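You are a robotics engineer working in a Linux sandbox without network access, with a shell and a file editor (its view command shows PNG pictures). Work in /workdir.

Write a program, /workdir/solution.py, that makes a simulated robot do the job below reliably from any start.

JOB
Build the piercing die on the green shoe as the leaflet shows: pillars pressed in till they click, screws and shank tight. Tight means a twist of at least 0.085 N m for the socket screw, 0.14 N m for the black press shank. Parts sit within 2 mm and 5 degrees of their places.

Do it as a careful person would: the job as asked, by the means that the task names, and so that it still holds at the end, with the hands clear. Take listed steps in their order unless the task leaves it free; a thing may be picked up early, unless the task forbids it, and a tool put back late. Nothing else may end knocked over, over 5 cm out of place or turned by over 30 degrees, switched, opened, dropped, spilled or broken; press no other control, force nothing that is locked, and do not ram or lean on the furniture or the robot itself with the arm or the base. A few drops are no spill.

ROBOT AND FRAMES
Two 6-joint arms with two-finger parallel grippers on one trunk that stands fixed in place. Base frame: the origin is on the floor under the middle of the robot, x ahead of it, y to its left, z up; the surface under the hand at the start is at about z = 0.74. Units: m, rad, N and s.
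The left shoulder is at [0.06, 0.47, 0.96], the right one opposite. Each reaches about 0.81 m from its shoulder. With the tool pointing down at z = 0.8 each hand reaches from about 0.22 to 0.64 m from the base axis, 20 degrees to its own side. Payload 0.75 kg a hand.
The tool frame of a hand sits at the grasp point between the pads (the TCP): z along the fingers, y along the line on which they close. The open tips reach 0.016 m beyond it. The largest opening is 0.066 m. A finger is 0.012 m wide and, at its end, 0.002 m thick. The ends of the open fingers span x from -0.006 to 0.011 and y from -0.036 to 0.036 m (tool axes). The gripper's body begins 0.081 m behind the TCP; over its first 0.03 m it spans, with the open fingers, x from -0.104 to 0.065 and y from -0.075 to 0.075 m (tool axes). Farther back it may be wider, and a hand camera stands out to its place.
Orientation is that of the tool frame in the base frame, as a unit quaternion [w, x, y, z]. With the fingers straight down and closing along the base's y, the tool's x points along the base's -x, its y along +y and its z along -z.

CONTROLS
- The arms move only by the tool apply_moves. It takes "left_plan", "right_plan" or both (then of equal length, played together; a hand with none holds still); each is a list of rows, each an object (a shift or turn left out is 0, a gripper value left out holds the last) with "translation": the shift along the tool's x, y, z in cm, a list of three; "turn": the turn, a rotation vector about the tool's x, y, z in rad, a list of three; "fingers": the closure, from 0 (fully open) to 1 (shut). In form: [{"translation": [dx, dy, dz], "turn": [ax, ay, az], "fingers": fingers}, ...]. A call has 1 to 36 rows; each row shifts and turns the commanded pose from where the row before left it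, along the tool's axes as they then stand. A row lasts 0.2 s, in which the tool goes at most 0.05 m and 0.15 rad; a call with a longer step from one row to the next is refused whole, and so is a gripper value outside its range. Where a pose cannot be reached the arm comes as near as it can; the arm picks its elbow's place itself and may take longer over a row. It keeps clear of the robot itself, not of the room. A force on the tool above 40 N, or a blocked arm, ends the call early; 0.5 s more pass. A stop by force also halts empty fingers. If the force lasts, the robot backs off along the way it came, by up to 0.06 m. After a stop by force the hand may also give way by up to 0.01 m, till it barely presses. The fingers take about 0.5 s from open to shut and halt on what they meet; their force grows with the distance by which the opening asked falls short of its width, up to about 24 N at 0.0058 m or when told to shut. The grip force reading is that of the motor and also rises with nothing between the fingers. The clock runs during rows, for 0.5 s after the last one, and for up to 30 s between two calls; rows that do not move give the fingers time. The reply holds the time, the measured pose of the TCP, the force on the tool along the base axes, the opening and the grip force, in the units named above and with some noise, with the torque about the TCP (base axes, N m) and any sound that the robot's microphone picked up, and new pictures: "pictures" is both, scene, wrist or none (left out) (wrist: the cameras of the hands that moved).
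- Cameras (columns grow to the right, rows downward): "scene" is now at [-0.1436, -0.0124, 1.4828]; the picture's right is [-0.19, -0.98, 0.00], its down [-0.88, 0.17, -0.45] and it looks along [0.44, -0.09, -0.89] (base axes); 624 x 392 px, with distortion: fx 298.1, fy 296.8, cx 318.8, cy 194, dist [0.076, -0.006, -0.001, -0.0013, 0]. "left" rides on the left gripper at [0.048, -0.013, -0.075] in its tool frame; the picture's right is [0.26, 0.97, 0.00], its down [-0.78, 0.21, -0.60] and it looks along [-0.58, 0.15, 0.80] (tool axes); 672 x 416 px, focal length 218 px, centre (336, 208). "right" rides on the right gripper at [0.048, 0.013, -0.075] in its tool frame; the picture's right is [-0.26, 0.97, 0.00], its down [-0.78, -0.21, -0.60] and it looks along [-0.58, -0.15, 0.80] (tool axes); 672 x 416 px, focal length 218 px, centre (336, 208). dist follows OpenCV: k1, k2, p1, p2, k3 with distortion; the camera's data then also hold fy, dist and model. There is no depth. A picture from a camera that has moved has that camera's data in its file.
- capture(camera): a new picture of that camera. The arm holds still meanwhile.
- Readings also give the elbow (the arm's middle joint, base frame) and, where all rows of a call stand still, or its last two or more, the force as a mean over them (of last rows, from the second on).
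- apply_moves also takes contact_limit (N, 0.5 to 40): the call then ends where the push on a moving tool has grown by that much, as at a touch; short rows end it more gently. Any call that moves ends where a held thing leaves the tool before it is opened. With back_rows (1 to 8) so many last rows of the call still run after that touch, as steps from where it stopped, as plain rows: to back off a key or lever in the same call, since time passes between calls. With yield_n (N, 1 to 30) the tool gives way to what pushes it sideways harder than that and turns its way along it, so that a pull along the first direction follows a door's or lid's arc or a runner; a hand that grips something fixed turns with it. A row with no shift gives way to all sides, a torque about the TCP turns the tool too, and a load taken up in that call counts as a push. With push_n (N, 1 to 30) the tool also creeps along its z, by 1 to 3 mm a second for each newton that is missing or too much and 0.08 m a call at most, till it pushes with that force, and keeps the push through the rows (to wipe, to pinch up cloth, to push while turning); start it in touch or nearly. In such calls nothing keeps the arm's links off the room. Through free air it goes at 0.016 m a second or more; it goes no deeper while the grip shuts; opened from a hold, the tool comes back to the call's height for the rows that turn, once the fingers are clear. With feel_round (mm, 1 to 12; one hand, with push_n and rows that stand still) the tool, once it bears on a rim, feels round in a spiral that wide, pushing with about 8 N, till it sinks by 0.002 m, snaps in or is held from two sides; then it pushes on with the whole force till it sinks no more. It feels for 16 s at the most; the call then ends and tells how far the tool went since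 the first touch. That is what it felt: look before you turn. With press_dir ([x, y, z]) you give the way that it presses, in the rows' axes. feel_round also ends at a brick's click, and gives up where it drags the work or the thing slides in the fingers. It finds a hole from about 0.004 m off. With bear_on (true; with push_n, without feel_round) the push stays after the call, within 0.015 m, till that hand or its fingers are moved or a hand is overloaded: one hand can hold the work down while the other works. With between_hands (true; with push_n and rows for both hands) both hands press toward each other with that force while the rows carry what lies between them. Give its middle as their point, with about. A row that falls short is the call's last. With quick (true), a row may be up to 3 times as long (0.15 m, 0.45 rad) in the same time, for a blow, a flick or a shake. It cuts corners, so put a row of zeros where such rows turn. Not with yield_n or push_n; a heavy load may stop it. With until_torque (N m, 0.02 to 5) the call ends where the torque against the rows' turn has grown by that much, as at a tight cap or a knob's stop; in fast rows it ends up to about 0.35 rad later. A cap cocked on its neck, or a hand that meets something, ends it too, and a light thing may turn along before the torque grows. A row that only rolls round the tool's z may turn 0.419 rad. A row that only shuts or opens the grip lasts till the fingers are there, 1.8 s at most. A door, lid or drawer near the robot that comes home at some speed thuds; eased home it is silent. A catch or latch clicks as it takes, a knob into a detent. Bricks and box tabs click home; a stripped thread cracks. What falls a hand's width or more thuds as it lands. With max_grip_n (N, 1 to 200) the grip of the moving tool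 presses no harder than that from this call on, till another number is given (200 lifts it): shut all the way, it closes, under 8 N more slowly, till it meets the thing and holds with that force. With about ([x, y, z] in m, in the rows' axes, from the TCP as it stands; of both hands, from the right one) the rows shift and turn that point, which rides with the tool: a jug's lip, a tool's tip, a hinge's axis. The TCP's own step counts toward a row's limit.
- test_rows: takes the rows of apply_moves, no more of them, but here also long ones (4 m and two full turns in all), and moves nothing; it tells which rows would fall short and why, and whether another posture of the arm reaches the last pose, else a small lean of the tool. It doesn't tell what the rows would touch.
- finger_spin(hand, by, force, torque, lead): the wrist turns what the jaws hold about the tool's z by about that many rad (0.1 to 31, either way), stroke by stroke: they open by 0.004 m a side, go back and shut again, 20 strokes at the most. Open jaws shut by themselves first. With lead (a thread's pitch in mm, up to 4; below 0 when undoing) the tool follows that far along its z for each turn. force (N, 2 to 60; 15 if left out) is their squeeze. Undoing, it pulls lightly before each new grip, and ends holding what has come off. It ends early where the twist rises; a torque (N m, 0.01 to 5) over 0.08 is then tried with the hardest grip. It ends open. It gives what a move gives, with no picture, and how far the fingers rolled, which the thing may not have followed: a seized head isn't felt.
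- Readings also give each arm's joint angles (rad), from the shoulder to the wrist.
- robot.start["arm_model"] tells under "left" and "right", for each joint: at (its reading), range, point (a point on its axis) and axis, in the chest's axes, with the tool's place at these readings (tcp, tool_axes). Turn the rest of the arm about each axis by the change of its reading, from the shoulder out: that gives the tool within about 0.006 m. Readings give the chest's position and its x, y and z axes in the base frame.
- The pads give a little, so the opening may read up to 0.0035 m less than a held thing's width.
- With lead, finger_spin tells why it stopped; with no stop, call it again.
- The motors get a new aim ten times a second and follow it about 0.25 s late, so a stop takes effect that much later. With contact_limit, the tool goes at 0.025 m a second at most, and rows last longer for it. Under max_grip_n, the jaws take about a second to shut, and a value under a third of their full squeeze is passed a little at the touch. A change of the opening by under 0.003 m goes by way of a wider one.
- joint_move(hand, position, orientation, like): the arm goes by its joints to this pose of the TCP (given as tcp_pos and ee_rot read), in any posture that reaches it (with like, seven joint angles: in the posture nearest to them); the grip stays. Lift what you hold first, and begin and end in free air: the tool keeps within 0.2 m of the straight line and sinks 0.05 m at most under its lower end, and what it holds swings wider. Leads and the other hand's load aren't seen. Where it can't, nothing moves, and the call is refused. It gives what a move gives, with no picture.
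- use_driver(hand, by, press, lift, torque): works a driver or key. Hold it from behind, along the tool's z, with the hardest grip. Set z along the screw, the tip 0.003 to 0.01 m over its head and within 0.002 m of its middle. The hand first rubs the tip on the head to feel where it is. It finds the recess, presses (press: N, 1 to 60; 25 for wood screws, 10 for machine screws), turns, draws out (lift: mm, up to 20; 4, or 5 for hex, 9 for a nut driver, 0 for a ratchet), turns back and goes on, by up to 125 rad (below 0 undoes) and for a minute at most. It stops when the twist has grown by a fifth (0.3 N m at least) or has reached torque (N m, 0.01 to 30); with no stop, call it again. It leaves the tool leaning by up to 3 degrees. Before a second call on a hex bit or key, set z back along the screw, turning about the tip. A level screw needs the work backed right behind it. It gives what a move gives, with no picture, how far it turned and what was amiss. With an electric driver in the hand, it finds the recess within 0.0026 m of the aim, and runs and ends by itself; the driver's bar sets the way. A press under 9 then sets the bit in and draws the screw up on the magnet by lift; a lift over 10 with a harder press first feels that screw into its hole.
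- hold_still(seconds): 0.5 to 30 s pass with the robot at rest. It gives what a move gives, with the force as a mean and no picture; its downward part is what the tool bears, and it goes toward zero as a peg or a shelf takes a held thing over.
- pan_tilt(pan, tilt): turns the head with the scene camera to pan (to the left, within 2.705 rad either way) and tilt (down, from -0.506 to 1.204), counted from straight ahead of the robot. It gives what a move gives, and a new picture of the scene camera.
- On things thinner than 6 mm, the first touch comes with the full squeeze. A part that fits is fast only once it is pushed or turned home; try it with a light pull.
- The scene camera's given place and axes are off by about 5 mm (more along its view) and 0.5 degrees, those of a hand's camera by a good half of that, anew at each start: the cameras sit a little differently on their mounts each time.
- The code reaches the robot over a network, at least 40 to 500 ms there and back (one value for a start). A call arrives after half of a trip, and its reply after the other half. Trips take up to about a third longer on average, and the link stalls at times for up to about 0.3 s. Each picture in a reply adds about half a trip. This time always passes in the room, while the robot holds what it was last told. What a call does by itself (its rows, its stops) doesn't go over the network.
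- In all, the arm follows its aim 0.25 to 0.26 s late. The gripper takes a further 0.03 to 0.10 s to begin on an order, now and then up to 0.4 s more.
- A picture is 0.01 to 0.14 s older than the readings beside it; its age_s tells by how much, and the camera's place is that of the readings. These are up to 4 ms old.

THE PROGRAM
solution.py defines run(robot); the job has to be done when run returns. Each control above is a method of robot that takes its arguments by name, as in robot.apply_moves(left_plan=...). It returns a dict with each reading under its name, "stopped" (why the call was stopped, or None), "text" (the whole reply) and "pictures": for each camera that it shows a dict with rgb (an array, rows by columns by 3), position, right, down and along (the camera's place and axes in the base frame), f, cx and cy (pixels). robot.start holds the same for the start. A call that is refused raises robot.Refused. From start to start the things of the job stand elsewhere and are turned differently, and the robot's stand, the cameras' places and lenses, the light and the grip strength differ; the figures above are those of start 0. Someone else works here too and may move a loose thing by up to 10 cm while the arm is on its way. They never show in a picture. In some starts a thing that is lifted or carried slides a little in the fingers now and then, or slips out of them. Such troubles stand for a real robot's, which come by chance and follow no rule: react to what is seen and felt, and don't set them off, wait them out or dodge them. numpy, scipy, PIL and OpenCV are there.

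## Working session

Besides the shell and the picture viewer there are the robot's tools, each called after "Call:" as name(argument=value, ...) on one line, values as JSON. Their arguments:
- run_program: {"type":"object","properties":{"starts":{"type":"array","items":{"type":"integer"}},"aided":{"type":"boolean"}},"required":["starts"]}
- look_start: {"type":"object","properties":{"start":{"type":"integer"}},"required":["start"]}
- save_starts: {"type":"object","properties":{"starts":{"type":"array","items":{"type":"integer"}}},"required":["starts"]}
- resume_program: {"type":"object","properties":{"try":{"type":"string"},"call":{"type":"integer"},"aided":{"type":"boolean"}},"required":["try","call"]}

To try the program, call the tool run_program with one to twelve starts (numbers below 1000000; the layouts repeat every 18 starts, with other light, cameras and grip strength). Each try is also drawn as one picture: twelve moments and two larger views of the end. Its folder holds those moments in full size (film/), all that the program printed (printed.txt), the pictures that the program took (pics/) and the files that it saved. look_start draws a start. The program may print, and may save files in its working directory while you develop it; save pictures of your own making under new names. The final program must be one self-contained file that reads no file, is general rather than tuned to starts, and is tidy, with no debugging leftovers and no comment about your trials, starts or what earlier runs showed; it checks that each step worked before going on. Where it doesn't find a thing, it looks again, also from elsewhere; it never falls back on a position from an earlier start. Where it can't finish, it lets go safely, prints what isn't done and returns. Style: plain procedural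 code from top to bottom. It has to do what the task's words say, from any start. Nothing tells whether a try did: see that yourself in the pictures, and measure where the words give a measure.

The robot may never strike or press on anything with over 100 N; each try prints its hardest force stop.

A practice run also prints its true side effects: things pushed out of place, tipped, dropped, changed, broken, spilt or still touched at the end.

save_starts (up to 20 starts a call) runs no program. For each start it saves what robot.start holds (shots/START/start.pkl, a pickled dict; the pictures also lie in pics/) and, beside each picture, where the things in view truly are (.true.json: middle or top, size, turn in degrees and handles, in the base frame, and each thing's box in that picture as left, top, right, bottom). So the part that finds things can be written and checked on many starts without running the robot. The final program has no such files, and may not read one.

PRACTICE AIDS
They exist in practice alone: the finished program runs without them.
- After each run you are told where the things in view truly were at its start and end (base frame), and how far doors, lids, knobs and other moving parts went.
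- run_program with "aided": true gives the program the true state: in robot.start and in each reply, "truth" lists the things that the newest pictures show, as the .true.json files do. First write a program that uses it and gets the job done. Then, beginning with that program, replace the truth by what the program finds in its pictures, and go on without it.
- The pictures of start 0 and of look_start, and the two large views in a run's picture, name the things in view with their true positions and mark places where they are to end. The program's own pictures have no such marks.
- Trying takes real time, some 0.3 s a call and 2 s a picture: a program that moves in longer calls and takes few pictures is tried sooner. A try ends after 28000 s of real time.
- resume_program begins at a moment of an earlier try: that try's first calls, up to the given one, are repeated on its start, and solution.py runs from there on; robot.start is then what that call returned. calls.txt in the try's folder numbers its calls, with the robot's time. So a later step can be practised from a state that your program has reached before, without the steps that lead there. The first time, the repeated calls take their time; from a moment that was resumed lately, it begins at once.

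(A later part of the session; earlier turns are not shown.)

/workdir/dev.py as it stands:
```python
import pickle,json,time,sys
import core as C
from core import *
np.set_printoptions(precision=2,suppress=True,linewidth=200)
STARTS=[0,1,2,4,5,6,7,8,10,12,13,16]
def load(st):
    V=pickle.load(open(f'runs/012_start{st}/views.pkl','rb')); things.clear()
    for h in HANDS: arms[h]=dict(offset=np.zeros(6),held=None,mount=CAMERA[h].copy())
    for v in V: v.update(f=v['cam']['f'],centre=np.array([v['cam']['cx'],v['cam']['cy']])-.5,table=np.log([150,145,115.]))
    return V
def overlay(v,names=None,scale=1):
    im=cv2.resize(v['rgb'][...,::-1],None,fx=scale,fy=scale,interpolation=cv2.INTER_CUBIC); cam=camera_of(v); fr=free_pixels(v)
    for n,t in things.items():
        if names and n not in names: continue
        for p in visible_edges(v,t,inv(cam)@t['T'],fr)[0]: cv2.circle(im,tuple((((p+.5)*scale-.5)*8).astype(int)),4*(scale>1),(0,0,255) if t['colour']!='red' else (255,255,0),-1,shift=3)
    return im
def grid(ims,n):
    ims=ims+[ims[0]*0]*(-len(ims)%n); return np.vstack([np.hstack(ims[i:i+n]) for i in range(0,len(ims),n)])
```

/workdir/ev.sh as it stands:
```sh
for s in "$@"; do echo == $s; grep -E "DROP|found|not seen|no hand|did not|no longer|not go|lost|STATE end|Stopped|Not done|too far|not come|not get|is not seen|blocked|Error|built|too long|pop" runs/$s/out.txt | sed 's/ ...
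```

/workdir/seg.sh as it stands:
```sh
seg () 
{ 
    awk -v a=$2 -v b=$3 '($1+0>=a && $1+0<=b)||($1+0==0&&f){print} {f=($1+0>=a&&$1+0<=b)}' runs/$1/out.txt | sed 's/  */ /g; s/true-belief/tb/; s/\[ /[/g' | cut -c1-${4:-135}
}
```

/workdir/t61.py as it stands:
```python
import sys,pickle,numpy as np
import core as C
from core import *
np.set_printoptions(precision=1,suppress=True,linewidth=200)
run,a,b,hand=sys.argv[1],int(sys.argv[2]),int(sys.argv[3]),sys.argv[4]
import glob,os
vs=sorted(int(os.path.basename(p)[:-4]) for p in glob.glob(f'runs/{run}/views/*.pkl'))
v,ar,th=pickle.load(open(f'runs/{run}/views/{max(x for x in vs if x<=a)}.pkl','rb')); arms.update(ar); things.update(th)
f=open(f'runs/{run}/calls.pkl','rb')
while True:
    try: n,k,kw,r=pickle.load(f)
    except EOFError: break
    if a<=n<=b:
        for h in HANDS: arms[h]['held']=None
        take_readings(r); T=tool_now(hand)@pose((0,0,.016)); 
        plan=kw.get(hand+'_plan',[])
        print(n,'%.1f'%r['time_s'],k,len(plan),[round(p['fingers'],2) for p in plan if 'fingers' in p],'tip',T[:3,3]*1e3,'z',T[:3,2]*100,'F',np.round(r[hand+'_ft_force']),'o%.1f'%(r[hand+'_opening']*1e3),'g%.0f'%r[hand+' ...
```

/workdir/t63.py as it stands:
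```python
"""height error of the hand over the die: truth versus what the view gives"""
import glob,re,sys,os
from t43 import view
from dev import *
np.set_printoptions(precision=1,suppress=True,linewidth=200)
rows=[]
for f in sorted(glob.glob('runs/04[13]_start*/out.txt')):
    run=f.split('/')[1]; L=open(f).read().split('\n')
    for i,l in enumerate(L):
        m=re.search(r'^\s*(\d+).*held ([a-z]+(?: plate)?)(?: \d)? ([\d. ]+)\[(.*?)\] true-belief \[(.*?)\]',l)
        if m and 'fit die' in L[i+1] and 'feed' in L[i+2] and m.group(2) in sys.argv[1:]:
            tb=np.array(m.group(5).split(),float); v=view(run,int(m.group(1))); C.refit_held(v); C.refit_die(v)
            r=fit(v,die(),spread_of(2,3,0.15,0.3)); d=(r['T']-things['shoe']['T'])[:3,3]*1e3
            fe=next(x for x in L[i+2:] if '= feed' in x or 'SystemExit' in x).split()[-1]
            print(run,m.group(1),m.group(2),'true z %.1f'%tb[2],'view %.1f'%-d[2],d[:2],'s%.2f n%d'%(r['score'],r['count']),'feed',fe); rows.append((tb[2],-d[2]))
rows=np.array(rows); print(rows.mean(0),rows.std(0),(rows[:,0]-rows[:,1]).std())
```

Call:
run_program(starts=[152,153,157,160,164,165,166,167,168,169,172,173], aided=true)

```text
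start 152: the program ran to its end; ended at 2212 s after 858 calls; force stops 0; side effects: none; picture: runs/044_start152/film.png
truly, at the start (base frame, m): bright die plate middle [0.427, 0.349, 0.765], turned -88.0 degrees; black stripper plate middle [0.527, 0.352, 0.765], turned -88.0 degrees; red die spring middle [0.645, 0.208, 0.763], turned 176.0 degrees; red die spring middle [0.389, 0.022, 0.763], turned -70.0 degrees; piercing punch middle [0.634, 0.404, 0.777], turned -106.0 degrees; piercing punch middle [0.624, 0.369, 0.777], turned -106.0 degrees; piercing punch middle [0.614, 0.334, 0.777], turned -106.0 degrees; grey punch plate middle [0.414, -0.165, 0.765], turned -90.0 degrees; blue pressure plate middle [0.504, -0.165, 0.765], turned -90.0 degrees; guide pillar middle [0.661, 0.5, 0.819], turned -106.0 degrees; socket screw middle [0.34, -0.163, 0.757], turned -137.0 degrees; guide pillar middle [0.646, 0.447, 0.819], turned -106.0 degrees; socket screw middle [0.633, 0.067, 0.757], turned -98.0 degrees; black press shank middle [0.56, -0.128, 0.765], turned 102.0 degrees; plate rest middle [0.477, 0.351, 0.75], turned -88.0 degrees; drilled block middle [0.634, 0.404, 0.76], turned -106.0 degrees
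truly, at the end (base frame, m): bright die plate middle [0.529, 0.072, 0.767], turned -94.0 degrees; black stripper plate middle [0.529, 0.072, 0.778], turned -94.0 degrees; red die spring middle [0.522, -0.01, 0.789], turned 105.0 degrees; red die spring middle [0.535, 0.154, 0.789], turned -95.0 degrees; piercing punch middle [0.532, 0.121, 0.805], turned 165.0 degrees; piercing punch middle [0.53, 0.088, 0.805], turned -152.0 degrees; piercing punch middle [0.525, 0.023, 0.805], turned -151.0 degrees; piercing punch middle [0.527, 0.056, 0.805], turned -148.0 degrees; grey punch plate middle [0.529, 0.072, 0.817], turned -94.0 degrees; blue pressure plate middle [0.529, 0.072, 0.837], turned -94.0 degrees; guide pillar middle [0.535, 0.155, 0.8], turned 162.0 degrees; guide pillar middle [0.522, -0.011, 0.8], turned 164.0 degrees; socket screw middle [0.503, 0.017, 0.772], turned -51.0 degrees; black press shank middle [0.529, 0.072, 0.858], turned 126.0 degrees; plate rest middle [0.477, 0.351, 0.75], turned -88.0 degrees

start 153: the program ran to its end; ended at 2276 s after 968 calls; force stops 0; side effects: none; picture: runs/044_start153/film.png
truly, at the start (base frame, m): bright die plate middle [0.338, 0.198, 0.765], turned -67.0 degrees; black stripper plate middle [0.43, 0.238, 0.765], turned -67.0 degrees; red die spring middle [0.351, -0.049, 0.763], turned -158.0 degrees; red die spring middle [0.609, -0.055, 0.763], turned 70.0 degrees; piercing punch middle [0.579, 0.248, 0.777], turned -107.0 degrees; piercing punch middle [0.568, 0.213, 0.777], turned -107.0 degrees; piercing punch middle [0.558, 0.179, 0.777], turned -107.0 degrees; piercing punch middle [0.547, 0.145, 0.777], turned -107.0 degrees; grey punch plate middle [0.329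, -0.282, 0.765], turned -87.0 degrees; blue pressure plate middle [0.419, -0.278, 0.765], turned -87.0 degrees; guide pillar middle [0.609, 0.343, 0.819], turned -107.0 degrees; socket screw middle [0.41, -0.025, 0.757], turned -109.0 degrees; guide pillar middle [0.592, 0.291, 0.819], turned -107.0 degrees; socket screw middle [0.352, -0.16, 0.757], turned -103.0 degrees; black press shank middle [0.521, -0.188, 0.765], turned 173.0 degrees; plate rest middle [0.384, 0.218, 0.75], turned -67.0 degrees
truly, at the end (base frame, m): bright die plate middle [0.478, 0.002, 0.767], turned -90.0 degrees; black stripper plate middle [0.478, 0.002, 0.778], turned -90.0 degrees; red die spring middle [0.478, 0.085, 0.789], turned -70.0 degrees; red die spring middle [0.477, -0.08, 0.789], turned 19.0 degrees; piercing punch middle [0.478, 0.019, 0.805], turned -141.0 degrees; piercing punch middle [0.478, 0.051, 0.805], turned -175.0 degrees; grey punch plate middle [0.478, 0.003, 0.817], turned 90.0 degrees; blue pressure plate middle [0.477, 0.002, 0.837], turned -90.0 degrees; guide pillar middle [0.477, -0.081, 0.8], turned -123.0 degrees; guide pillar middle [0.478, 0.085, 0.8], turned -141.0 degrees; socket screw middle [0.457, -0.055, 0.772], turned -125.0 degrees; black press shank middle [0.477, 0.002, 0.858], turned -159.0 degrees; plate rest middle [0.374, -0.28, 0.75], turned -87.0 degrees; plate rest middle [0.384, 0.218, 0.75], turned -67.0 degrees; orange hex key middle [0.588, -0.342, 0.809], turned -90.0 degrees

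start 157: the program ran to its end; ended at 1957 s after 897 calls; force stops 0; side effects: none; picture: runs/044_start157/film.png
truly, at the start (base frame, m): bright die plate middle [0.282, 0.258, 0.765], turned -74.0 degrees; black stripper plate middle [0.378, 0.286, 0.765], turned -74.0 degrees; red die spring middle [0.331, 0.059, 0.763], turned 58.0 degrees; red die spring middle [0.567, 0.109, 0.763], turned -107.0 degrees; piercing punch middle [0.507, 0.276, 0.777], turned -89.0 degrees; piercing punch middle [0.507, 0.24, 0.777], turned -89.0 degrees; piercing punch middle [0.508, 0.204, 0.777], turned -89.0 degrees; piercing punch middle [0.508, 0.168, 0.777], turned -89.0 degrees; grey punch plate middle [0.293, -0.219, 0.765], turned -98.0 degrees; blue pressure plate middle [0.383, -0.231, 0.765], turned -98.0 degrees; guide pillar middle [0.505, 0.376, 0.819], turned -89.0 degrees; socket screw middle [0.585, -0.14, 0.757], turned 116.0 degrees; guide pillar middle [0.506, 0.321, 0.819], turned -89.0 degrees; socket screw middle [0.663, -0.224, 0.757], turned 156.0 degrees; black press shank middle [0.554, 0.033, 0.765], turned 66.0 degrees; drilled block middle [0.507, 0.276, 0.76], turned -89.0 degrees
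truly, at the end (base frame, m): bright die plate middle [0.426, 0.0, 0.767], turned 88.0 degrees; black stripper plate middle [0.426, -0.001, 0.778], turned -92.0 degrees; red die spring middle [0.429, 0.082, 0.789], turned 59.0 degrees; red die spring middle [0.423, -0.083, 0.789], turned -168.0 degrees; piercing punch middle [0.428, 0.048, 0.805], turned -131.0 degrees; piercing punch middle [0.427, 0.016, 0.805], turned -120.0 degrees; piercing punch middle [0.425, -0.017, 0.805], turned -108.0 degrees; piercing punch middle [0.424, -0.049, 0.805], turned -119.0 degrees; grey punch plate middle [0.426, 0.0, 0.817], turned 88.0 degrees; blue pressure plate middle [0.426, 0.0, 0.837], turned -92.0 degrees; guide pillar middle [0.423, -0.083, 0.8], turned -97.0 degrees; guide pillar middle [0.429, 0.082, 0.8], turned -118.0 degrees; socket screw middle [0.403, -0.057, 0.772], turned 123.0 degrees; black press shank middle [0.426, 0.0, 0.858], turned 93.0 degrees; orange hex key middle [0.514, -0.34, 0.809], turned -90.0 degrees; plate rest middle [0.33, 0.272, 0.75], turned -74.0 degrees

start 160: the program ran to its end; ended at 1860 s after 818 calls; force stops 0; side effects: none; picture: runs/044_start160/film.png
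truly, at the start (base frame, m): bright die plate middle [0.383, 0.251, 0.765], turned -112.0 degrees; black stripper plate middle [0.476, 0.213, 0.765], turned -112.0 degrees; red die spring middle [0.652, -0.018, 0.763], turned -121.0 degrees; red die spring middle [0.429, 0.013, 0.763], turned 99.0 degrees; piercing punch middle [0.6, 0.312, 0.777], turned -102.0 degrees; piercing punch middle [0.593, 0.277, 0.777], turned -102.0 degrees; piercing punch middle [0.585, 0.242, 0.777], turned -102.0 degrees; piercing punch middle [0.577, 0.207, 0.777], turned -102.0 degrees; grey punch plate middle [0.429, -0.264, 0.765], turned -99.0 degrees; blue pressure plate middle [0.517, -0.279, 0.765], turned -99.0 degrees; guide pillar middle [0.622, 0.41, 0.819], turned -102.0 degrees; socket screw middle [0.344, -0.133, 0.757], turned -105.0 degrees; guide pillar middle [0.61, 0.356, 0.819], turned -102.0 degrees; socket screw middle [0.381, -0.011, 0.757], turned -138.0 degrees; black press shank middle [0.323, -0.191, 0.765], turned -126.0 degrees; green die shoe middle [0.549, 0.0, 0.762], turned -90.0 degrees
truly, at the end (base frame, m): bright die plate middle [0.525, 0.011, 0.767], turned -90.0 degrees; black stripper plate middle [0.525, 0.011, 0.778], turned -90.0 degrees; red die spring middle [0.524, -0.072, 0.789], turned -35.0 degrees; red die spring middle [0.524, 0.093, 0.789], turned 167.0 degrees; piercing punch middle [0.524, 0.027, 0.805], turned -140.0 degrees; piercing punch middle [0.524, 0.059, 0.805], turned -165.0 degrees; piercing punch middle [0.524, -0.006, 0.805], turned -138.0 degrees; piercing punch middle [0.524, -0.038, 0.805], turned -139.0 degrees; grey punch plate middle [0.524, 0.01, 0.817], turned -90.0 degrees; blue pressure plate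 middle [0.524, 0.01, 0.837], turned -90.0 degrees; guide pillar middle [0.524, 0.094, 0.8], turned -150.0 degrees; socket screw middle [0.503, -0.046, 0.772], turned 73.0 degrees; guide pillar middle [0.524, -0.072, 0.8], turned 177.0 degrees; socket screw middle [0.545, 0.068, 0.772], turned -136.0 degrees; black press shank middle [0.524, 0.01, 0.858], turned -68.0 degrees; plate rest middle [0.473, -0.271, 0.75], turned -99.0 degrees

start 164: the program ran to its end; ended at 1683 s after 772 calls; force stops 0; side effects: none; picture: runs/044_start164/film.png
truly, at the start (base frame, m): bright die plate middle [0.316, 0.238, 0.765], turned -78.0 degrees; black stripper plate middle [0.414, 0.258, 0.765], turned -78.0 degrees; red die spring middle [0.34, 0.131, 0.763], turned 145.0 degrees; red die spring middle [0.378, 0.023, 0.763], turned 149.0 degrees; piercing punch middle [0.554, 0.324, 0.777], turned -103.0 degrees; piercing punch middle [0.546, 0.289, 0.777], turned -103.0 degrees; piercing punch middle [0.537, 0.254, 0.777], turned -103.0 degrees; piercing punch middle [0.529, 0.219, 0.777], turned -103.0 degrees; grey punch plate middle [0.374, -0.187, 0.765], turned -103.0 degrees; blue pressure plate middle [0.462, -0.207, 0.765], turned -103.0 degrees; guide pillar middle [0.576, 0.422, 0.819], turned -103.0 degrees; socket screw middle [0.28, -0.13, 0.757], turned 117.0 degrees; guide pillar middle [0.564, 0.368, 0.819], turned -103.0 degrees; socket screw middle [0.421, 0.075, 0.757], turned -31.0 degrees; black press shank middle [0.609, -0.308, 0.765], turned 8.0 degrees; plate rest middle [0.365, 0.248, 0.75], turned -78.0 degrees
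truly, at the end (base frame, m): bright die plate middle [0.478, 0.04, 0.767], turned -95.0 degrees; black stripper plate middle [0.478, 0.041, 0.778], turned -95.0 degrees; red die spring middle [0.486, 0.123, 0.789], turned 143.0 degrees; red die spring middle [0.47, -0.042, 0.789], turned -88.0 degrees; piercing punch middle [0.476, 0.025, 0.805], turned -147.0 degrees; piercing punch middle [0.48, 0.057, 0.805], turned -143.0 degrees; piercing punch middle [0.482, 0.089, 0.805], turned -151.0 degrees; grey punch plate middle [0.478, 0.041, 0.817], turned 85.0 degrees; blue pressure plate middle [0.478, 0.041, 0.837], turned -95.0 degrees; guide pillar middle [0.486, 0.123, 0.8], turned -152.0 degrees; socket screw middle [0.452, -0.014, 0.772], turned -26.0 degrees; guide pillar middle [0.471, -0.042, 0.8], turned 152.0 degrees; black press shank middle [0.478, 0.041, 0.858], turned 28.0 degrees; plate rest middle [0.365, 0.248, 0.75], turned -78.0 degrees; orange hex key middle [0.564, -0.29, 0.809], turned -90.0 degrees; plate rest middle [0.418, -0.197, 0.75], turned -103.0 degrees

start 165: the program ran to its end; ended at 1673 s after 788 calls; force stops 0; side effects: none; picture: runs/044_start165/film.png
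truly, at the start (base frame, m): bright die plate middle [0.276, 0.278, 0.765], turned -80.0 degrees; black stripper plate middle [0.374, 0.296, 0.765], turned -80.0 degrees; red die spring middle [0.34, 0.143, 0.763], turned 127.0 degrees; red die spring middle [0.253, 0.06, 0.763], turned -180.0 degrees; piercing punch middle [0.544, 0.321, 0.777], turned -100.0 degrees; piercing punch middle [0.537, 0.286, 0.777], turned -100.0 degrees; piercing punch middle [0.531, 0.251, 0.777], turned -100.0 degrees; piercing punch middle [0.524, 0.215, 0.777], turned -100.0 degrees; grey punch plate middle [0.29, -0.242, 0.765], turned -95.0 degrees; blue pressure plate middle [0.38, -0.25, 0.765], turned -95.0 degrees; guide pillar middle [0.561, 0.42, 0.819], turned -100.0 degrees; socket screw middle [0.525, -0.016, 0.757], turned -34.0 degrees; guide pillar middle [0.552, 0.366, 0.819], turned -100.0 degrees; socket screw middle [0.53, 0.17, 0.757], turned -132.0 degrees; black press shank middle [0.463, -0.24, 0.765], turned 149.0 degrees; green die shoe middle [0.449, 0.05, 0.762], turned -90.0 degrees
truly, at the end (base frame, m): bright die plate middle [0.429, 0.042, 0.767], turned -92.0 degrees; black stripper plate middle [0.429, 0.042, 0.778], turned -92.0 degrees; red die spring middle [0.432, 0.124, 0.789], turned 126.0 degrees; red die spring middle [0.425, -0.041, 0.789], turned 48.0 degrees; piercing punch middle [0.428, 0.025, 0.805], turned -142.0 degrees; piercing punch middle [0.43, 0.09, 0.805], turned -156.0 degrees; piercing punch middle [0.429, 0.058, 0.805], turned -132.0 degrees; grey punch plate middle [0.428, 0.042, 0.817], turned 88.0 degrees; blue pressure plate middle [0.428, 0.042, 0.837], turned 88.0 degrees; guide pillar middle [0.432, 0.125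, 0.8], turned -151.0 degrees; socket screw middle [0.405, -0.014, 0.772], turned -70.0 degrees; guide pillar middle [0.425, -0.041, 0.8], turned 170.0 degrees; black press shank middle [0.428, 0.042, 0.858], turned -151.0 degrees; plate rest middle [0.325, 0.287, 0.75], turned -80.0 degrees; orange hex key middle [0.526, -0.307, 0.809], turned -93.0 degrees; plate rest middle [0.335, -0.246, 0.75], turned -95.0 degrees

start 166: the program ran to its end; ended at 1467 s after 725 calls; force stops 0; side effects: none; picture: runs/044_start166/film.png
truly, at the start (base frame, m): bright die plate middle [0.38, 0.147, 0.765], turned -75.0 degrees; black stripper plate middle [0.476, 0.173, 0.765], turned -75.0 degrees; red die spring middle [0.378, -0.079, 0.763], turned -77.0 degrees; red die spring middle [0.39, -0.245, 0.763], turned -40.0 degrees; piercing punch middle [0.602, 0.167, 0.777], turned -90.0 degrees; piercing punch middle [0.602, 0.131, 0.777], turned -90.0 degrees; piercing punch middle [0.602, 0.095, 0.777], turned -90.0 degrees; piercing punch middle [0.602, 0.059, 0.777], turned -90.0 degrees; grey punch plate middle [0.35, -0.383, 0.765], turned -92.0 degrees; blue pressure plate middle [0.44, -0.386, 0.765], turned -92.0 degrees; guide pillar middle [0.601, 0.267, 0.819], turned -90.0 degrees; socket screw middle [0.319, -0.254, 0.757], turned 70.0 degrees; guide pillar middle [0.601, 0.212, 0.819], turned -90.0 degrees; socket screw middle [0.505, -0.324, 0.757], turned 81.0 degrees; black press shank middle [0.514, -0.432, 0.765], turned -96.0 degrees; plate rest middle [0.428, 0.16, 0.75], turned -75.0 degrees
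truly, at the end (base frame, m): bright die plate middle [0.482, -0.075, 0.767], turned 90.0 degrees; black stripper plate middle [0.482, -0.075, 0.778], turned -90.0 degrees; red die spring middle [0.481, -0.157, 0.789], turned -82.0 degrees; red die spring middle [0.481, 0.008, 0.789], turned -66.0 degrees; piercing punch middle [0.482, -0.123, 0.805], turned -124.0 degrees; piercing punch middle [0.482, -0.091, 0.805], turned -119.0 degrees; piercing punch middle [0.481, -0.058, 0.805], turned -122.0 degrees; piercing punch middle [0.481, -0.026, 0.805], turned -20.0 degrees; grey punch plate middle [0.481, -0.074, 0.817], turned -90.0 degrees; blue pressure plate middle [0.481, -0.075, 0.837], turned -90.0 degrees; guide pillar middle [0.481, 0.008, 0.8], turned -129.0 degrees; socket screw middle [0.461, -0.132, 0.772], turned 66.0 degrees; guide pillar middle [0.482, -0.158, 0.8], turned 173.0 degrees; black press shank middle [0.481, -0.075, 0.858], turned -44.0 degrees; plate rest middle [0.395, -0.384, 0.75], turned -92.0 degrees; orange hex key middle [0.564, -0.44, 0.809], turned -90.0 degrees

start 167: the program ran to its end; ended at 1701 s after 800 calls; force stops 0; side effects: none; picture: runs/044_start167/film.png
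truly, at the start (base frame, m): bright die plate middle [0.368, 0.226, 0.765], turned -117.0 degrees; black stripper plate middle [0.457, 0.181, 0.765], turned -117.0 degrees; red die spring middle [0.317, -0.245, 0.763], turned 165.0 degrees; red die spring middle [0.402, -0.109, 0.763], turned -48.0 degrees; piercing punch middle [0.605, 0.261, 0.777], turned -62.0 degrees; piercing punch middle [0.622, 0.229, 0.777], turned -62.0 degrees; piercing punch middle [0.639, 0.197, 0.777], turned -62.0 degrees; piercing punch middle [0.656, 0.165, 0.777], turned -62.0 degrees; grey punch plate middle [0.404, -0.266, 0.765], turned -103.0 degrees; blue pressure plate middle [0.491, -0.287, 0.765], turned -103.0 degrees; guide pillar middle [0.559, 0.349, 0.819], turned -62.0 degrees; socket screw middle [0.557, -0.392, 0.757], turned 22.0 degrees; guide pillar middle [0.584, 0.301, 0.819], turned -62.0 degrees; socket screw middle [0.684, -0.156, 0.757], turned 168.0 degrees; black press shank middle [0.701, -0.324, 0.765], turned -41.0 degrees; plate rest middle [0.413, 0.204, 0.75], turned -117.0 degrees
truly, at the end (base frame, m): bright die plate middle [0.528, -0.023, 0.767], turned 90.0 degrees; black stripper plate middle [0.527, -0.023, 0.778], turned -90.0 degrees; red die spring middle [0.527, -0.105, 0.789], turned -178.0 degrees; red die spring middle [0.528, 0.06, 0.789], turned 49.0 degrees; piercing punch middle [0.527, -0.072, 0.805], turned -102.0 degrees; piercing punch middle [0.527, -0.039, 0.805], turned -102.0 degrees; piercing punch middle [0.527, -0.007, 0.805], turned -95.0 degrees; piercing punch middle [0.527, 0.026, 0.805], turned -15.0 degrees; grey punch plate middle [0.527, -0.023, 0.817], turned -90.0 degrees; blue pressure plate middle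 [0.527, -0.023, 0.837], turned -90.0 degrees; guide pillar middle [0.528, 0.06, 0.8], turned -109.0 degrees; socket screw middle [0.549, 0.034, 0.772], turned 45.0 degrees; guide pillar middle [0.527, -0.106, 0.8], turned -173.0 degrees; black press shank middle [0.527, -0.023, 0.858], turned 116.0 degrees; plate rest middle [0.447, -0.276, 0.75], turned -103.0 degrees; orange hex key middle [0.614, -0.39, 0.809], turned -90.0 degrees

start 168: the program ran to its end; ended at 1564 s after 753 calls; force stops 0; side effects: none; picture: runs/044_start168/film.png
truly, at the start (base frame, m): bright die plate middle [0.26, 0.158, 0.765], turned -68.0 degrees; black stripper plate middle [0.353, 0.195, 0.765], turned -68.0 degrees; red die spring middle [0.445, 0.101, 0.763], turned -57.0 degrees; red die spring middle [0.331, 0.052, 0.763], turned -162.0 degrees; piercing punch middle [0.513, 0.266, 0.777], turned -75.0 degrees; piercing punch middle [0.522, 0.231, 0.777], turned -75.0 degrees; grey punch plate middle [0.322, -0.304, 0.765], turned -82.0 degrees; blue pressure plate middle [0.412, -0.291, 0.765], turned -82.0 degrees; guide pillar middle [0.488, 0.362, 0.819], turned -75.0 degrees; socket screw middle [0.488, 0.114, 0.757], turned 93.0 degrees; guide pillar middle [0.501, 0.309, 0.819], turned -75.0 degrees; socket screw middle [0.479, -0.202, 0.757], turned -79.0 degrees; black press shank middle [0.221, -0.28, 0.765], turned 11.0 degrees; drilled block middle [0.513, 0.266, 0.76], turned -75.0 degrees; plate rest middle [0.307, 0.176, 0.75], turned -68.0 degrees; green die shoe middle [0.449, -0.05, 0.762], turned -90.0 degrees
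truly, at the end (base frame, m): bright die plate middle [0.427, -0.038, 0.767], turned 89.0 degrees; black stripper plate middle [0.426, -0.038, 0.778], turned 89.0 degrees; red die spring middle [0.426, -0.121, 0.789], turned -130.0 degrees; red die spring middle [0.427, 0.044, 0.789], turned -168.0 degrees; piercing punch middle [0.427, 0.011, 0.805], turned -137.0 degrees; piercing punch middle [0.426, -0.022, 0.805], turned -107.0 degrees; piercing punch middle [0.426, -0.054, 0.805], turned -106.0 degrees; piercing punch middle [0.425, -0.087, 0.805], turned -101.0 degrees; grey punch plate middle [0.426, -0.038, 0.817], turned -91.0 degrees; blue pressure plate middle [0.426, -0.038, 0.837], turned -91.0 degrees; guide pillar middle [0.428, 0.045, 0.8], turned -114.0 degrees; guide pillar middle [0.426, -0.121, 0.8], turned 180.0 degrees; socket screw middle [0.405, -0.095, 0.772], turned -58.0 degrees; black press shank middle [0.426, -0.038, 0.858], turned -21.0 degrees; orange hex key middle [0.506, -0.409, 0.809], turned -88.0 degrees; plate rest middle [0.367, -0.298, 0.75], turned -82.0 degrees

start 169: the program ran to its end; ended at 1678 s after 715 calls; force stops 0; side effects: none; picture: runs/044_start169/film.png
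truly, at the start (base frame, m): bright die plate middle [0.286, 0.296, 0.765], turned -94.0 degrees; black stripper plate middle [0.385, 0.289, 0.765], turned -94.0 degrees; red die spring middle [0.215, 0.253, 0.763], turned 137.0 degrees; red die spring middle [0.282, 0.091, 0.763], turned -173.0 degrees; piercing punch middle [0.5, 0.286, 0.777], turned -97.0 degrees; piercing punch middle [0.496, 0.25, 0.777], turned -97.0 degrees; piercing punch middle [0.492, 0.214, 0.777], turned -97.0 degrees; piercing punch middle [0.488, 0.178, 0.777], turned -97.0 degrees; grey punch plate middle [0.246, -0.229, 0.765], turned -75.0 degrees; blue pressure plate middle [0.333, -0.205, 0.765], turned -75.0 degrees; guide pillar middle [0.512, 0.385, 0.819], turned -97.0 degrees; guide pillar middle [0.506, 0.33, 0.819], turned -97.0 degrees; socket screw middle [0.455, -0.078, 0.757], turned -104.0 degrees; black press shank middle [0.483, -0.025, 0.765], turned 31.0 degrees; green die shoe middle [0.399, 0.05, 0.762], turned -90.0 degrees; drilled block middle [0.5, 0.286, 0.76], turned -97.0 degrees
truly, at the end (base frame, m): bright die plate middle [0.381, 0.034, 0.767], turned -96.0 degrees; black stripper plate middle [0.381, 0.034, 0.778], turned -96.0 degrees; red die spring middle [0.371, -0.048, 0.789], turned -152.0 degrees; red die spring middle [0.39, 0.116, 0.789], turned -162.0 degrees; piercing punch middle [0.383, 0.05, 0.805], turned -133.0 degrees; piercing punch middle [0.386, 0.083, 0.805], turned -151.0 degrees; piercing punch middle [0.379, 0.018, 0.805], turned -127.0 degrees; piercing punch middle [0.375, -0.014, 0.805], turned -128.0 degrees; grey punch plate middle [0.381, 0.034, 0.817], turned -96.0 degrees; blue pressure plate middle [0.38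, 0.034, 0.837], turned 84.0 degrees; guide pillar middle [0.371, -0.048, 0.8], turned -119.0 degrees; socket screw middle [0.353, -0.02, 0.772], turned -95.0 degrees; guide pillar middle [0.39, 0.117, 0.8], turned -132.0 degrees; black press shank middle [0.38, 0.034, 0.858], turned 28.0 degrees; orange hex key middle [0.439, -0.343, 0.809], turned -93.0 degrees; plate rest middle [0.335, 0.292, 0.75], turned -94.0 degrees

start 172: the program ran to its end; ended at 2013 s after 842 calls; force stops 0; side effects: none; picture: runs/044_start172/film.png
truly, at the start (base frame, m): bright die plate middle [0.415, 0.258, 0.765], turned -103.0 degrees; black stripper plate middle [0.512, 0.236, 0.765], turned -103.0 degrees; red die spring middle [0.396, -0.044, 0.763], turned -73.0 degrees; red die spring middle [0.411, -0.096, 0.763], turned -118.0 degrees; piercing punch middle [0.609, 0.285, 0.777], turned -95.0 degrees; piercing punch middle [0.606, 0.249, 0.777], turned -95.0 degrees; piercing punch middle [0.603, 0.213, 0.777], turned -95.0 degrees; piercing punch middle [0.6, 0.177, 0.777], turned -95.0 degrees; grey punch plate middle [0.436, -0.242, 0.765], turned -96.0 degrees; blue pressure plate middle [0.526, -0.252, 0.765], turned -96.0 degrees; guide pillar middle [0.618, 0.384, 0.819], turned -95.0 degrees; socket screw middle [0.477, 0.054, 0.757], turned 69.0 degrees; guide pillar middle [0.614, 0.329, 0.819], turned -95.0 degrees; socket screw middle [0.436, 0.041, 0.757], turned 143.0 degrees; black press shank middle [0.348, -0.316, 0.765], turned 151.0 degrees; plate rest middle [0.463, 0.247, 0.75], turned -103.0 degrees
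truly, at the end (base frame, m): bright die plate middle [0.531, 0.003, 0.767], turned -94.0 degrees; black stripper plate middle [0.53, 0.003, 0.778], turned -94.0 degrees; red die spring middle [0.536, 0.086, 0.789], turned 11.0 degrees; red die spring middle [0.525, -0.079, 0.789], turned -113.0 degrees; piercing punch middle [0.529, -0.013, 0.805], turned -135.0 degrees; piercing punch middle [0.531, 0.02, 0.805], turned -127.0 degrees; piercing punch middle [0.533, 0.052, 0.805], turned -159.0 degrees; grey punch plate middle [0.53, 0.003, 0.817], turned -94.0 degrees; blue pressure plate middle [0.53, 0.003, 0.837], turned -94.0 degrees; guide pillar middle [0.525, -0.08, 0.8], turned -120.0 degrees; guide pillar middle [0.536, 0.086, 0.8], turned -134.0 degrees; socket screw middle [0.555, 0.059, 0.772], turned 70.0 degrees; black press shank middle [0.53, 0.003, 0.858], turned -105.0 degrees; plate rest middle [0.463, 0.247, 0.75], turned -103.0 degrees; plate rest middle [0.481, -0.247, 0.75], turned -96.0 degrees

start 173: the program ran to its end; ended at 2614 s after 851 calls; force stops 0; side effects: none; picture: runs/044_start173/film.png
truly, at the start (base frame, m): bright die plate middle [0.309, 0.183, 0.765], turned -71.0 degrees; black stripper plate middle [0.404, 0.216, 0.765], turned -71.0 degrees; red die spring middle [0.544, -0.05, 0.763], turned -177.0 degrees; red die spring middle [0.59, -0.105, 0.763], turned 155.0 degrees; piercing punch middle [0.518, 0.222, 0.777], turned -84.0 degrees; piercing punch middle [0.521, 0.187, 0.777], turned -84.0 degrees; piercing punch middle [0.525, 0.151, 0.777], turned -84.0 degrees; piercing punch middle [0.528, 0.115, 0.777], turned -84.0 degrees; grey punch plate middle [0.278, -0.342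, 0.765], turned -88.0 degrees; blue pressure plate middle [0.368, -0.34, 0.765], turned -88.0 degrees; guide pillar middle [0.508, 0.322, 0.819], turned -84.0 degrees; socket screw middle [0.45, -0.422, 0.757], turned -32.0 degrees; guide pillar middle [0.513, 0.267, 0.819], turned -84.0 degrees; socket screw middle [0.537, -0.123, 0.757], turned -104.0 degrees; black press shank middle [0.223, -0.294, 0.765], turned 59.0 degrees; plate rest middle [0.356, 0.2, 0.75], turned -71.0 degrees
truly, at the end (base frame, m): bright die plate middle [0.429, -0.039, 0.767], turned 90.0 degrees; black stripper plate middle [0.429, -0.039, 0.778], turned 90.0 degrees; red die spring middle [0.429, 0.043, 0.789], turned -140.0 degrees; red die spring middle [0.429, -0.122, 0.789], turned 97.0 degrees; piercing punch middle [0.428, 0.01, 0.805], turned -143.0 degrees; piercing punch middle [0.428, -0.023, 0.805], turned -110.0 degrees; piercing punch middle [0.428, -0.055, 0.805], turned -111.0 degrees; piercing punch middle [0.428, -0.088, 0.805], turned -111.0 degrees; grey punch plate middle [0.429, -0.039, 0.817], turned -90.0 degrees; blue pressure plate middle [0.429, -0.039, 0.837], turned -90.0 degrees; guide pillar middle [0.429, 0.044, 0.8], turned -122.0 degrees; socket screw middle [0.408, -0.096, 0.772], turned -65.0 degrees; guide pillar middle [0.429, -0.122, 0.8], turned 172.0 degrees; black press shank middle [0.495, 0.025, 0.753], turned 177.0 degrees; orange hex key middle [0.477, -0.357, 0.809], turned -119.0 degrees; plate rest middle [0.323, -0.341, 0.75], turned -88.0 degrees
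```

```bash
cd /workdir; bash ev.sh $(cd runs; ls -d 044_*); . seg.sh; n=$(grep "STATE step 14" runs/044_start173/out.txt | awk '{print $1}'); seg 044_start173 $n $((n+50)) 125 | sed 's/tz[-0-9.]* //' | tail -n +5 | head -40
```

```text
== 044_start152
screw 2 does not go in
screw 2 is no longer where it was
 287  830    found screw 2 [355. 453. 744.] tilt 86 tb [-2.5  2.1 -0.2] z[0.737, 0.75] tilt 85 yaw 162.0
 831 2117  == STATE end
The die is built.
== 044_start153
 137  426    found die plate [329. 154. 766.] tilt 3 tb [ 0.5 -0.7 -0. ] z[0.757, 0.774] tilt 3 yaw -60.0
 432 1010    # apply_moves None ['heard: pop']
 584 1395    found punch plate [ 332. -280.  766.] tilt 0 tb [-3.2 -1.4 -0.7] z[0.76, 0.77] tilt 0 yaw -88.0
 839 1989    found blue plate [ 428. -275.  764.] tilt 1 tb [-3.4 -1.7  0.6] z[0.76, 0.77] tilt 0 yaw -89.0
 941 2193  == STATE end
The die is built.
== 044_start157
spring 1 is no longer where it was
  64  266     found spring 1 [360. 102. 763.] tilt 0 tb [2.6 2.7 0.2] z[0.74, 0.786] tilt 0 yaw 54.0
shank is not seen where it was put
 784 1699    found shank [337.  11. 855.] tilt 90 tb [ 3.2  3.2 -1.1] z[0.837, 0.871] tilt 90 yaw 3.0
 873 1886  == STATE end
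The die is built.
== 044_start160
screw 2 is not seen where it was put
 137  424     found screw 2 [ 345. -439.  744.] tilt 86 tb [ 1.7  1.7 -0.3] z[0.735, 0.752] tilt 85 yaw 113.0
 791 1776  == STATE end
The die is built.
== 044_start164
 747 1603  == STATE end
The die is built.
== 044_start165
spring 1 is no longer where it was
  63  255     found spring 1 [261. 153. 763.] tilt 0 tb [-11.7   0.4  -0.3] z[0.74, 0.786] tilt 0 yaw 129.0
 764 1602  == STATE end
The die is built.
== 044_start166
 701 1392  == STATE end
The die is built.
== 044_start167
 774 1617  == STATE end
The die is built.
== 044_start168
punch 4 has turned too far in the fingers
 729 1492  == STATE end
The die is built.
== 044_start169
 692 1602  == STATE end
The die is built.
== 044_start172
 486 1206    found spring 1 [ 454. -461.  762.] tilt 0 tb [1.  3.  0.6] z[0.74, 0.786] tilt 0 yaw -140.0
 814 1921  == STATE end
The die is built.
== 044_start173
shank is not seen where it was put
 632 1632    found shank [414.  33. 752.] tilt 90 tb [-3.7 -1.2 -0. ] z[0.738, 0.767] tilt 90 yaw 168.0
no hand can get at shank
 660 1762    found shank [414.  33. 752.] tilt 90 tb [-3.7 -1.1  0.1] z[0.738, 0.767] tilt 90 yaw 168.0
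no hand can get at shank
 688 1891    found shank [414.  33. 752.] tilt 90 tb [-3.7 -0.8 -0. ] z[0.738, 0.767] tilt 90 yaw 168.0
no hand can get at shank
 716 2019    found shank [414.  33. 752.] tilt 90 tb [-3.9 -1.   0.1] z[0.738, 0.767] tilt 90 yaw 168.0
no hand can get at shank
 744 2147    found shank [414.  33. 752.] tilt 90 tb [-3.7 -0.9 -0.3] z[0.738, 0.767] tilt 90 yaw 168.0
no hand can get at shank
 772 2277    found shank [414.  33. 752.] tilt 90 tb [-4.1 -1.2  0. ] z[0.738, 0.767] tilt 90 yaw 168.0
no hand can get at shank
 800 2406    found shank [414.  33. 752.] tilt 90 tb [-4.  -1.1  0. ] z[0.738, 0.767] tilt 90 yaw 168.0
no hand can get at shank
 828 2535    found shank [414.  33. 752.] tilt 90 tb [-4.  -0.8  0.1] z[0.738, 0.767] tilt 90 yaw 168.0
no hand can get at shank
Stopped: shank could not be put in its place. Not done: shank.
 828 2535  == STATE end
 575 1417 == STATE step 14 shank
 575 1417 bring shank [0. 0. 92.5] 5.0 <function screw_down at 0x7ff33a9d2b60>
 575 1417 pick_up shank right c0.6 lean -25
 578 1428 fit shank s0.83 n81 [-0.7 -1.7 -0.1 -0.1 0.1 -0. ] tb [-3.2 0.2 0.9] z[0.74, 0.789] tilt 0 yaw 59.0
 580 1433 draw_out right [226.2 -294.3 739.3]
 581 1436 = move [258. -114.5 18.7] tilt 0.3 F[-2. -2. -10.] o24.0
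 582 1437 held shank 0.83 [0.8 -1. -0.3 0.3 -0.2 0.2] tb [-4.2 0.6 0.7] z[0.759, 0.81] tilt 2 yaw 59.0
 582 1437 set_down right [0. 0. 97.5] True
 585 1447 held shank 0.83 [0.3 -0.1 -0.3 0.1 -0.4 0. ] tb [-2.8 0. 1.2] z[0.862, 0.913] tilt 2 yaw 16.0
 585 1447 fit die s0.87 n259 [-0. 0.5 0. ] tb [-3.9 -1.5 11. ] z
 585 1447 feed right [348.9 -38.5 837.5] 4.0
 586 1449 = trim [-1.1 0.8 105.9] tilt 0.6 F[4. 4. 4.] o24.0
 587 1451 = dip 7.4 [-0.8 -1.1 101.1] tilt 0.2 F[1. 1. 3.] o24.0
 588 1456 = stir 2.0 2.5 [-1.4 -2. 101.2] tilt 0.3 F[-15. -15. 1.] o24.0
 589 1461 = stir 3.5 2.5 [1.9 0.2 100. ] tilt 0.9 F[-9. -9. 4.] o23.9
 590 1466 = stir 3.0 2.5 [0.5 -3.2 100.7] tilt 1.2 F[3. -0. 5.] o24.0
 591 1471 = stir 2.0 2.5 [-0.9 -2.1 100.7] tilt 1.0 F[-2. -1. 4.] o24.0
 592 1476 = stir 2.0 2.5 [1. -1.8 100.4] tilt 1.2 F[6. 5. 7.] o24.0
 593 1477 = dip 4.0 [1.1 -2. 100.4] tilt 1.4 F[-8. -10. 4.] o24.0
 594 1483 = stir 3.0 2.5 [1. -2.5 100.1] tilt 1.7 F[1. -2. 9.] o24.1
 595 1485 = dip 4.0 [0.8 -2.4 100.1] tilt 1.7 F[-3. -4. 6.] o24.1
 595 1485 = feed 2.6
 599 1492 fit die s0.86 n309 [0.1 0.5 -0.1] tb [-4. -2.1 11. ] z
 599 1492 fit shank s0.07 n87 [-0. -0.2 0.3 0.1 -0.1 0. ] tb [61. 69.9 -110.3] z[0.738, 0.767] tilt 90 yaw 168.0
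 599 1492 side_view right [0.3 -0. 0.9]
 602 1501 fit die s0.79 n706 [0.1 -0.5 -0.1] tb [-4.1 -1.5 11. ] z
 602 1501 fit shank s0.34 n93 [-0.5 0.5 0.7 0. -1.2 0. ] tb [60.9 70.5 -110.3] z[0.738, 0.767] tilt 90 yaw 168.0
 602 1501 = seen_on_die NOT SEEN
shank is not seen where it was put
 602 1501 look_for shank 0
 602 1501 survey 0
```

```bash
cd /workdir; cat > sh.sh <<'E'
for f in runs/$1_start*/out.txt; do awk -v f=$f '/pick_up shank/{on=1; ln=$0; sub(/.*shank /,"",ln)} on&&/held shank/{tb=$0; sub(/.*true-belief /,"",tb); sub(/ z\[.*\] /," ",tb); sub(/ yaw.*/,"",tb)} on&&/set_down/{se=/True/} on&&se&&/feed (left|right)/{printf "%s %s %s ", substr(f,15,3), ln, tb; g=1} g&&/= (dip|stir|move)/{s=$0; sub(/.*= /,"",s); t=s; sub(/ tilt.*/,"",s); sub(/.*\[/,"[",s); sub(/.*tilt /,"",t); sub(/ F.*/,"",t); printf "%s%s ", s, t} g&&/= feed/{print ""; g=0}' $f; done | sed 's/  */ /g; s/\[ /[/g' | cut -c1-230
E
bash sh.sh 044;  . seg.sh; n=$(grep -B4 "shank is not seen" runs/044_start157/out.txt | head -1 | awk '{print $1}'); python t61.py 044_start157 $((n-5)) $n left | cut -c1-130;  python t61.py 044_start173 595 599 right | cut -c1-130; grep -E "^ *59[5-9].*#" runs/044_start173/out.txt
```

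```text
152 right c0.4 lean 20 [-0.4 0.2 1.7] tilt 1 [-0.2 0.5 99.5]0.4 [-0.1 0.3 96.6]0.5 [0.3 0.3 96.5]0.6 [0.5 0. 96.4]0.8 [-0.1 0.4 96.2]0.8 
153 right c0.1 lean 10 [-1.1 -0.5 -0.4] tilt 1 [0.4 -0.5 98.4]0.6 [-0. -0.2 98.3]0.5 [0.6 -0.3 98.3]0.6 [0.1 0.1 98. ]0.4 [-0.4 0.2 98.1]0.4 
157 left c0.9 lean 30 [4.9 2.3 -0. ] tilt 1 [0.7 0.6 102. ]0.3 [2. 2.6 101.8]0.5 [1.4 -0.5 101. ]0.7 [0.9 0.4 100.6]0.7 [0.1 -0.7 98.8]1.1 [0.6 0. 98.6]0.9 
157 left c4.1 lean -70 [3.8 3.3 0.1] tilt 0 [0.1 -0.9 98.1]0.1 [0.8 -0.5 98. ]0.5 [2.1 -0.4 95.7]0.7 [2.9 -3.1 93.2]1.0 [2.9 -2.2 92.8]1.0 
157 left c4.1 lean -70 [6. 4.6 3.1] tilt 2 [-0.7 0.4 99.8]0.5 [-0.1 0.3 99.1]0.5 [2.6 -2. 96. ]0.8 [3. -1.3 95.6]1.3 [2.3 -1. 95.5]2.7 
160 right c0.2 lean 5 [1.9 2.3 0.3] tilt 1 [-0.2 -0.6 100.7]0.3 [-0.1 -0.2 97.7]0.5 [0.6 -0.6 97.7]0.8 [0.2 -0.3 97.7]0.8 [-0. 0.2 97.5]0.9 
164 right c10.3 lean -50 [-3.2 -1.2 -0.2] tilt 1 [0.7 -0.1 99. ]0.2 [-0. -0.2 98.8]0.5 [-0.3 -0.3 98.6]0.6 [-0.6 0. 98.4]1.1 [-0.5 -0.7 98.3]1.5 
165 right c0.3 lean 15 [-11.3 1.8 0.9] tilt 1 [-0.8 0.9 101. ]0.0 [-0.5 0.1 97.7]0.5 [-0.1 0.2 97.6]0.7 [-0.6 0.2 97.6]0.6 [-0.8 0.3 97.5]0.5 
166 right c0.1 lean 5 [-3.1 -4.5 2.6] tilt 1 [1.1 -0.5 99.3]0.4 [-0.5 -0.8 95.4]0.6 [-0.1 -0.6 95.3]0.8 [-0.1 -0.2 95.3]0.9 [0.2 -0.3 95.3]1.0 
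167 right c5.2 lean -20 [-2.4 4.7 -0.7] tilt 1 [-0.8 0.9 102.2]0.3 [-0.3 -0.6 99. ]0.0 [-0.8 -0. 98.5]0.1 [-0.1 -0.2 98.4]0.2 [-0.9 -0.5 98.1]0.3 
168 right c0.9 lean -30 [8.5 -2.3 0.2] tilt 1 [1.9 -1.5 97.9]0.8 [1.1 -0.8 97.9]0.7 [0.6 -1.1 97.6]1.3 [0.6 -1.4 97.6]1.6 [0.1 -1.7 97.4]2.0 
169 right c0.3 lean 20 [-4.4 -2.2 1.2] tilt 1 [-0.6 1. 99.1]0.2 [-0.2 0.6 97.5]0.4 [0.3 0.4 97.5]0.6 [-0.2 0.5 97.6]0.8 [-0.1 0.3 97.3]1.0 
172 right c0.5 lean 5 [1.2 2.3 2.2] tilt 1 [0.5 -0.4 99.9]0.3 [0.1 -0.5 96.5]0.7 [0.7 -1.2 96.4]0.8 [-0.1 -0.1 96. ]0.5 [0.1 -0.3 95.9]0.7 
173 right c0.6 lean -25 [-2.8 0. 1.2] tilt 2 [-0.8 -1.1 101.1]0.2 [-1.4 -2. 101.2]0.3 [1.9 0.2 100. ]0.9 [0.5 -3.2 100.7]1.2 [-0.9 -2.1 100.7]1.0 [1. -1.8 100.4]1.2 [1.1 -2. 100.4]1.4 [1. -2.5 100.1]1.7 [0.8 -2.4 100.1]1.7 
746 1566.8 apply_moves 20 [] tip [354.1 -11.  865.7] z [  6.  -43.4 -89.9] F [ 2. -1.  5.] o23.9 g24 q  
747 1568.0 apply_moves 3 [] tip [354.7 -11.5 865.6] z [  6.4 -43.6 -89.8] F [ 4. -3.  9.] o23.9 g25 q  
748 1569.3 apply_moves 3 [] tip [354.7 -12.1 866. ] z [  6.5 -43.8 -89.7] F [ 1. -2. -2.] o23.9 g25 q  
749 1572.3 apply_moves 11 [0.38] tip [350.1  11.1 909.2] z [  6.  -43.8 -89.7] F [  8. -12.  -4.] o41.1 g0 q  
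750 1573.2 joint_move 0 [] tip [350.3  12.3 908.9] z [  6.2 -43.5 -89.9] F [ 1. -1. -0.] o41.1 g0 q  
751 1574.0 apply_moves 1 [] tip [350.3  12.3 908.9] z [  6.1 -43.4 -89.9] F [ 2. -1. -1.] o41.1 g0 q  
595 1484.7 apply_moves 3 [] tip [345.1 -35.9 869.6] z [-38.7  23.8 -89.1] F [-3. -4.  6.] o24.1 g33 q  
596 1486.4 apply_moves 3 [] tip [344.6 -36.3 871.2] z [-39.1  23.4 -89. ] F [ 6.  5. -2.] o24.1 g33 q  
597 1489.5 apply_moves 10 [0.38] tip [364.1 -49.2 917.4] z [-39.3  23.2 -89. ] F [-4. -2. -8.] o41.0 g0 q  
598 1490.7 joint_move 0 [] tip [364.5 -49.2 916.3] z [-39.1  23.3 -89.1] F [14. 13.  3.] o41.0 g0 q  
599 1491.8 apply_moves 1 [] tip [364.4 -49.4 916. ] z [-39.1  23.3 -89.1] F [13. 13.  2.] o41.0 g0 q  
```

```bash
cd /workdir; sed -i "s/runs\/04\[13\]_start/runs\/044_start/; s/spread_of(2,3,0.15,0.3)/spread_of(1,2,0.25,0.3)/" t63.py; python t63.py shank;  python t63.py screw | tail -1; python t63.py punch | tail -1
```

```text
044_start152 776 shank true z 1.7 view 1.3 [-0.   0.1] s0.77 n387 feed -1.3
044_start153 880 shank true z -0.4 view -0.2 [ 0. -0.] s0.72 n455 feed 0.6
044_start157 740 shank true z -0.0 view 1.4 [-0.  -0.1] s0.68 n352 feed 1.1
044_start157 795 shank true z 0.1 view -0.8 [-0.   0.1] s0.74 n313 feed -4.7
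044_start157 807 shank true z 3.1 view -1.0 [-0.   0.1] s0.75 n307 feed -2.0
044_start160 734 shank true z 0.3 view -0.3 [-0. -0.] s0.85 n448 feed 0.0
044_start164 689 shank true z -0.2 view 0.2 [ 0.  -0.1] s0.82 n352 feed 0.8
044_start165 699 shank true z 0.9 view -1.1 [ 0.  -0.2] s0.72 n377 feed 0.0
044_start166 641 shank true z 2.6 view 1.7 [0.1 0. ] s0.74 n517 feed -2.2
044_start167 715 shank true z -0.7 view -0.3 [-0. -0.] s0.85 n273 feed 0.6
044_start168 667 shank true z 0.2 view -0.2 [0.  0.1] s0.82 n237 feed -0.1
044_start169 634 shank true z 1.2 view -0.1 [-0. -0.] s0.80 n372 feed -0.2
044_start172 742 shank true z 2.2 view 1.0 [-0.  -0.1] s0.75 n506 feed -1.6
044_start173 585 shank true z 1.2 view 0.3 [0. 0.] s0.87 n259 feed 2.6
[0.9 0.1] [1.1 0.9] 1.2412511668765798
[0.3 0.4] [1.1 0.7] 1.0867620430626899
[-0.1 -0.3] [1.3 1. ] 0.8922954544414521
```

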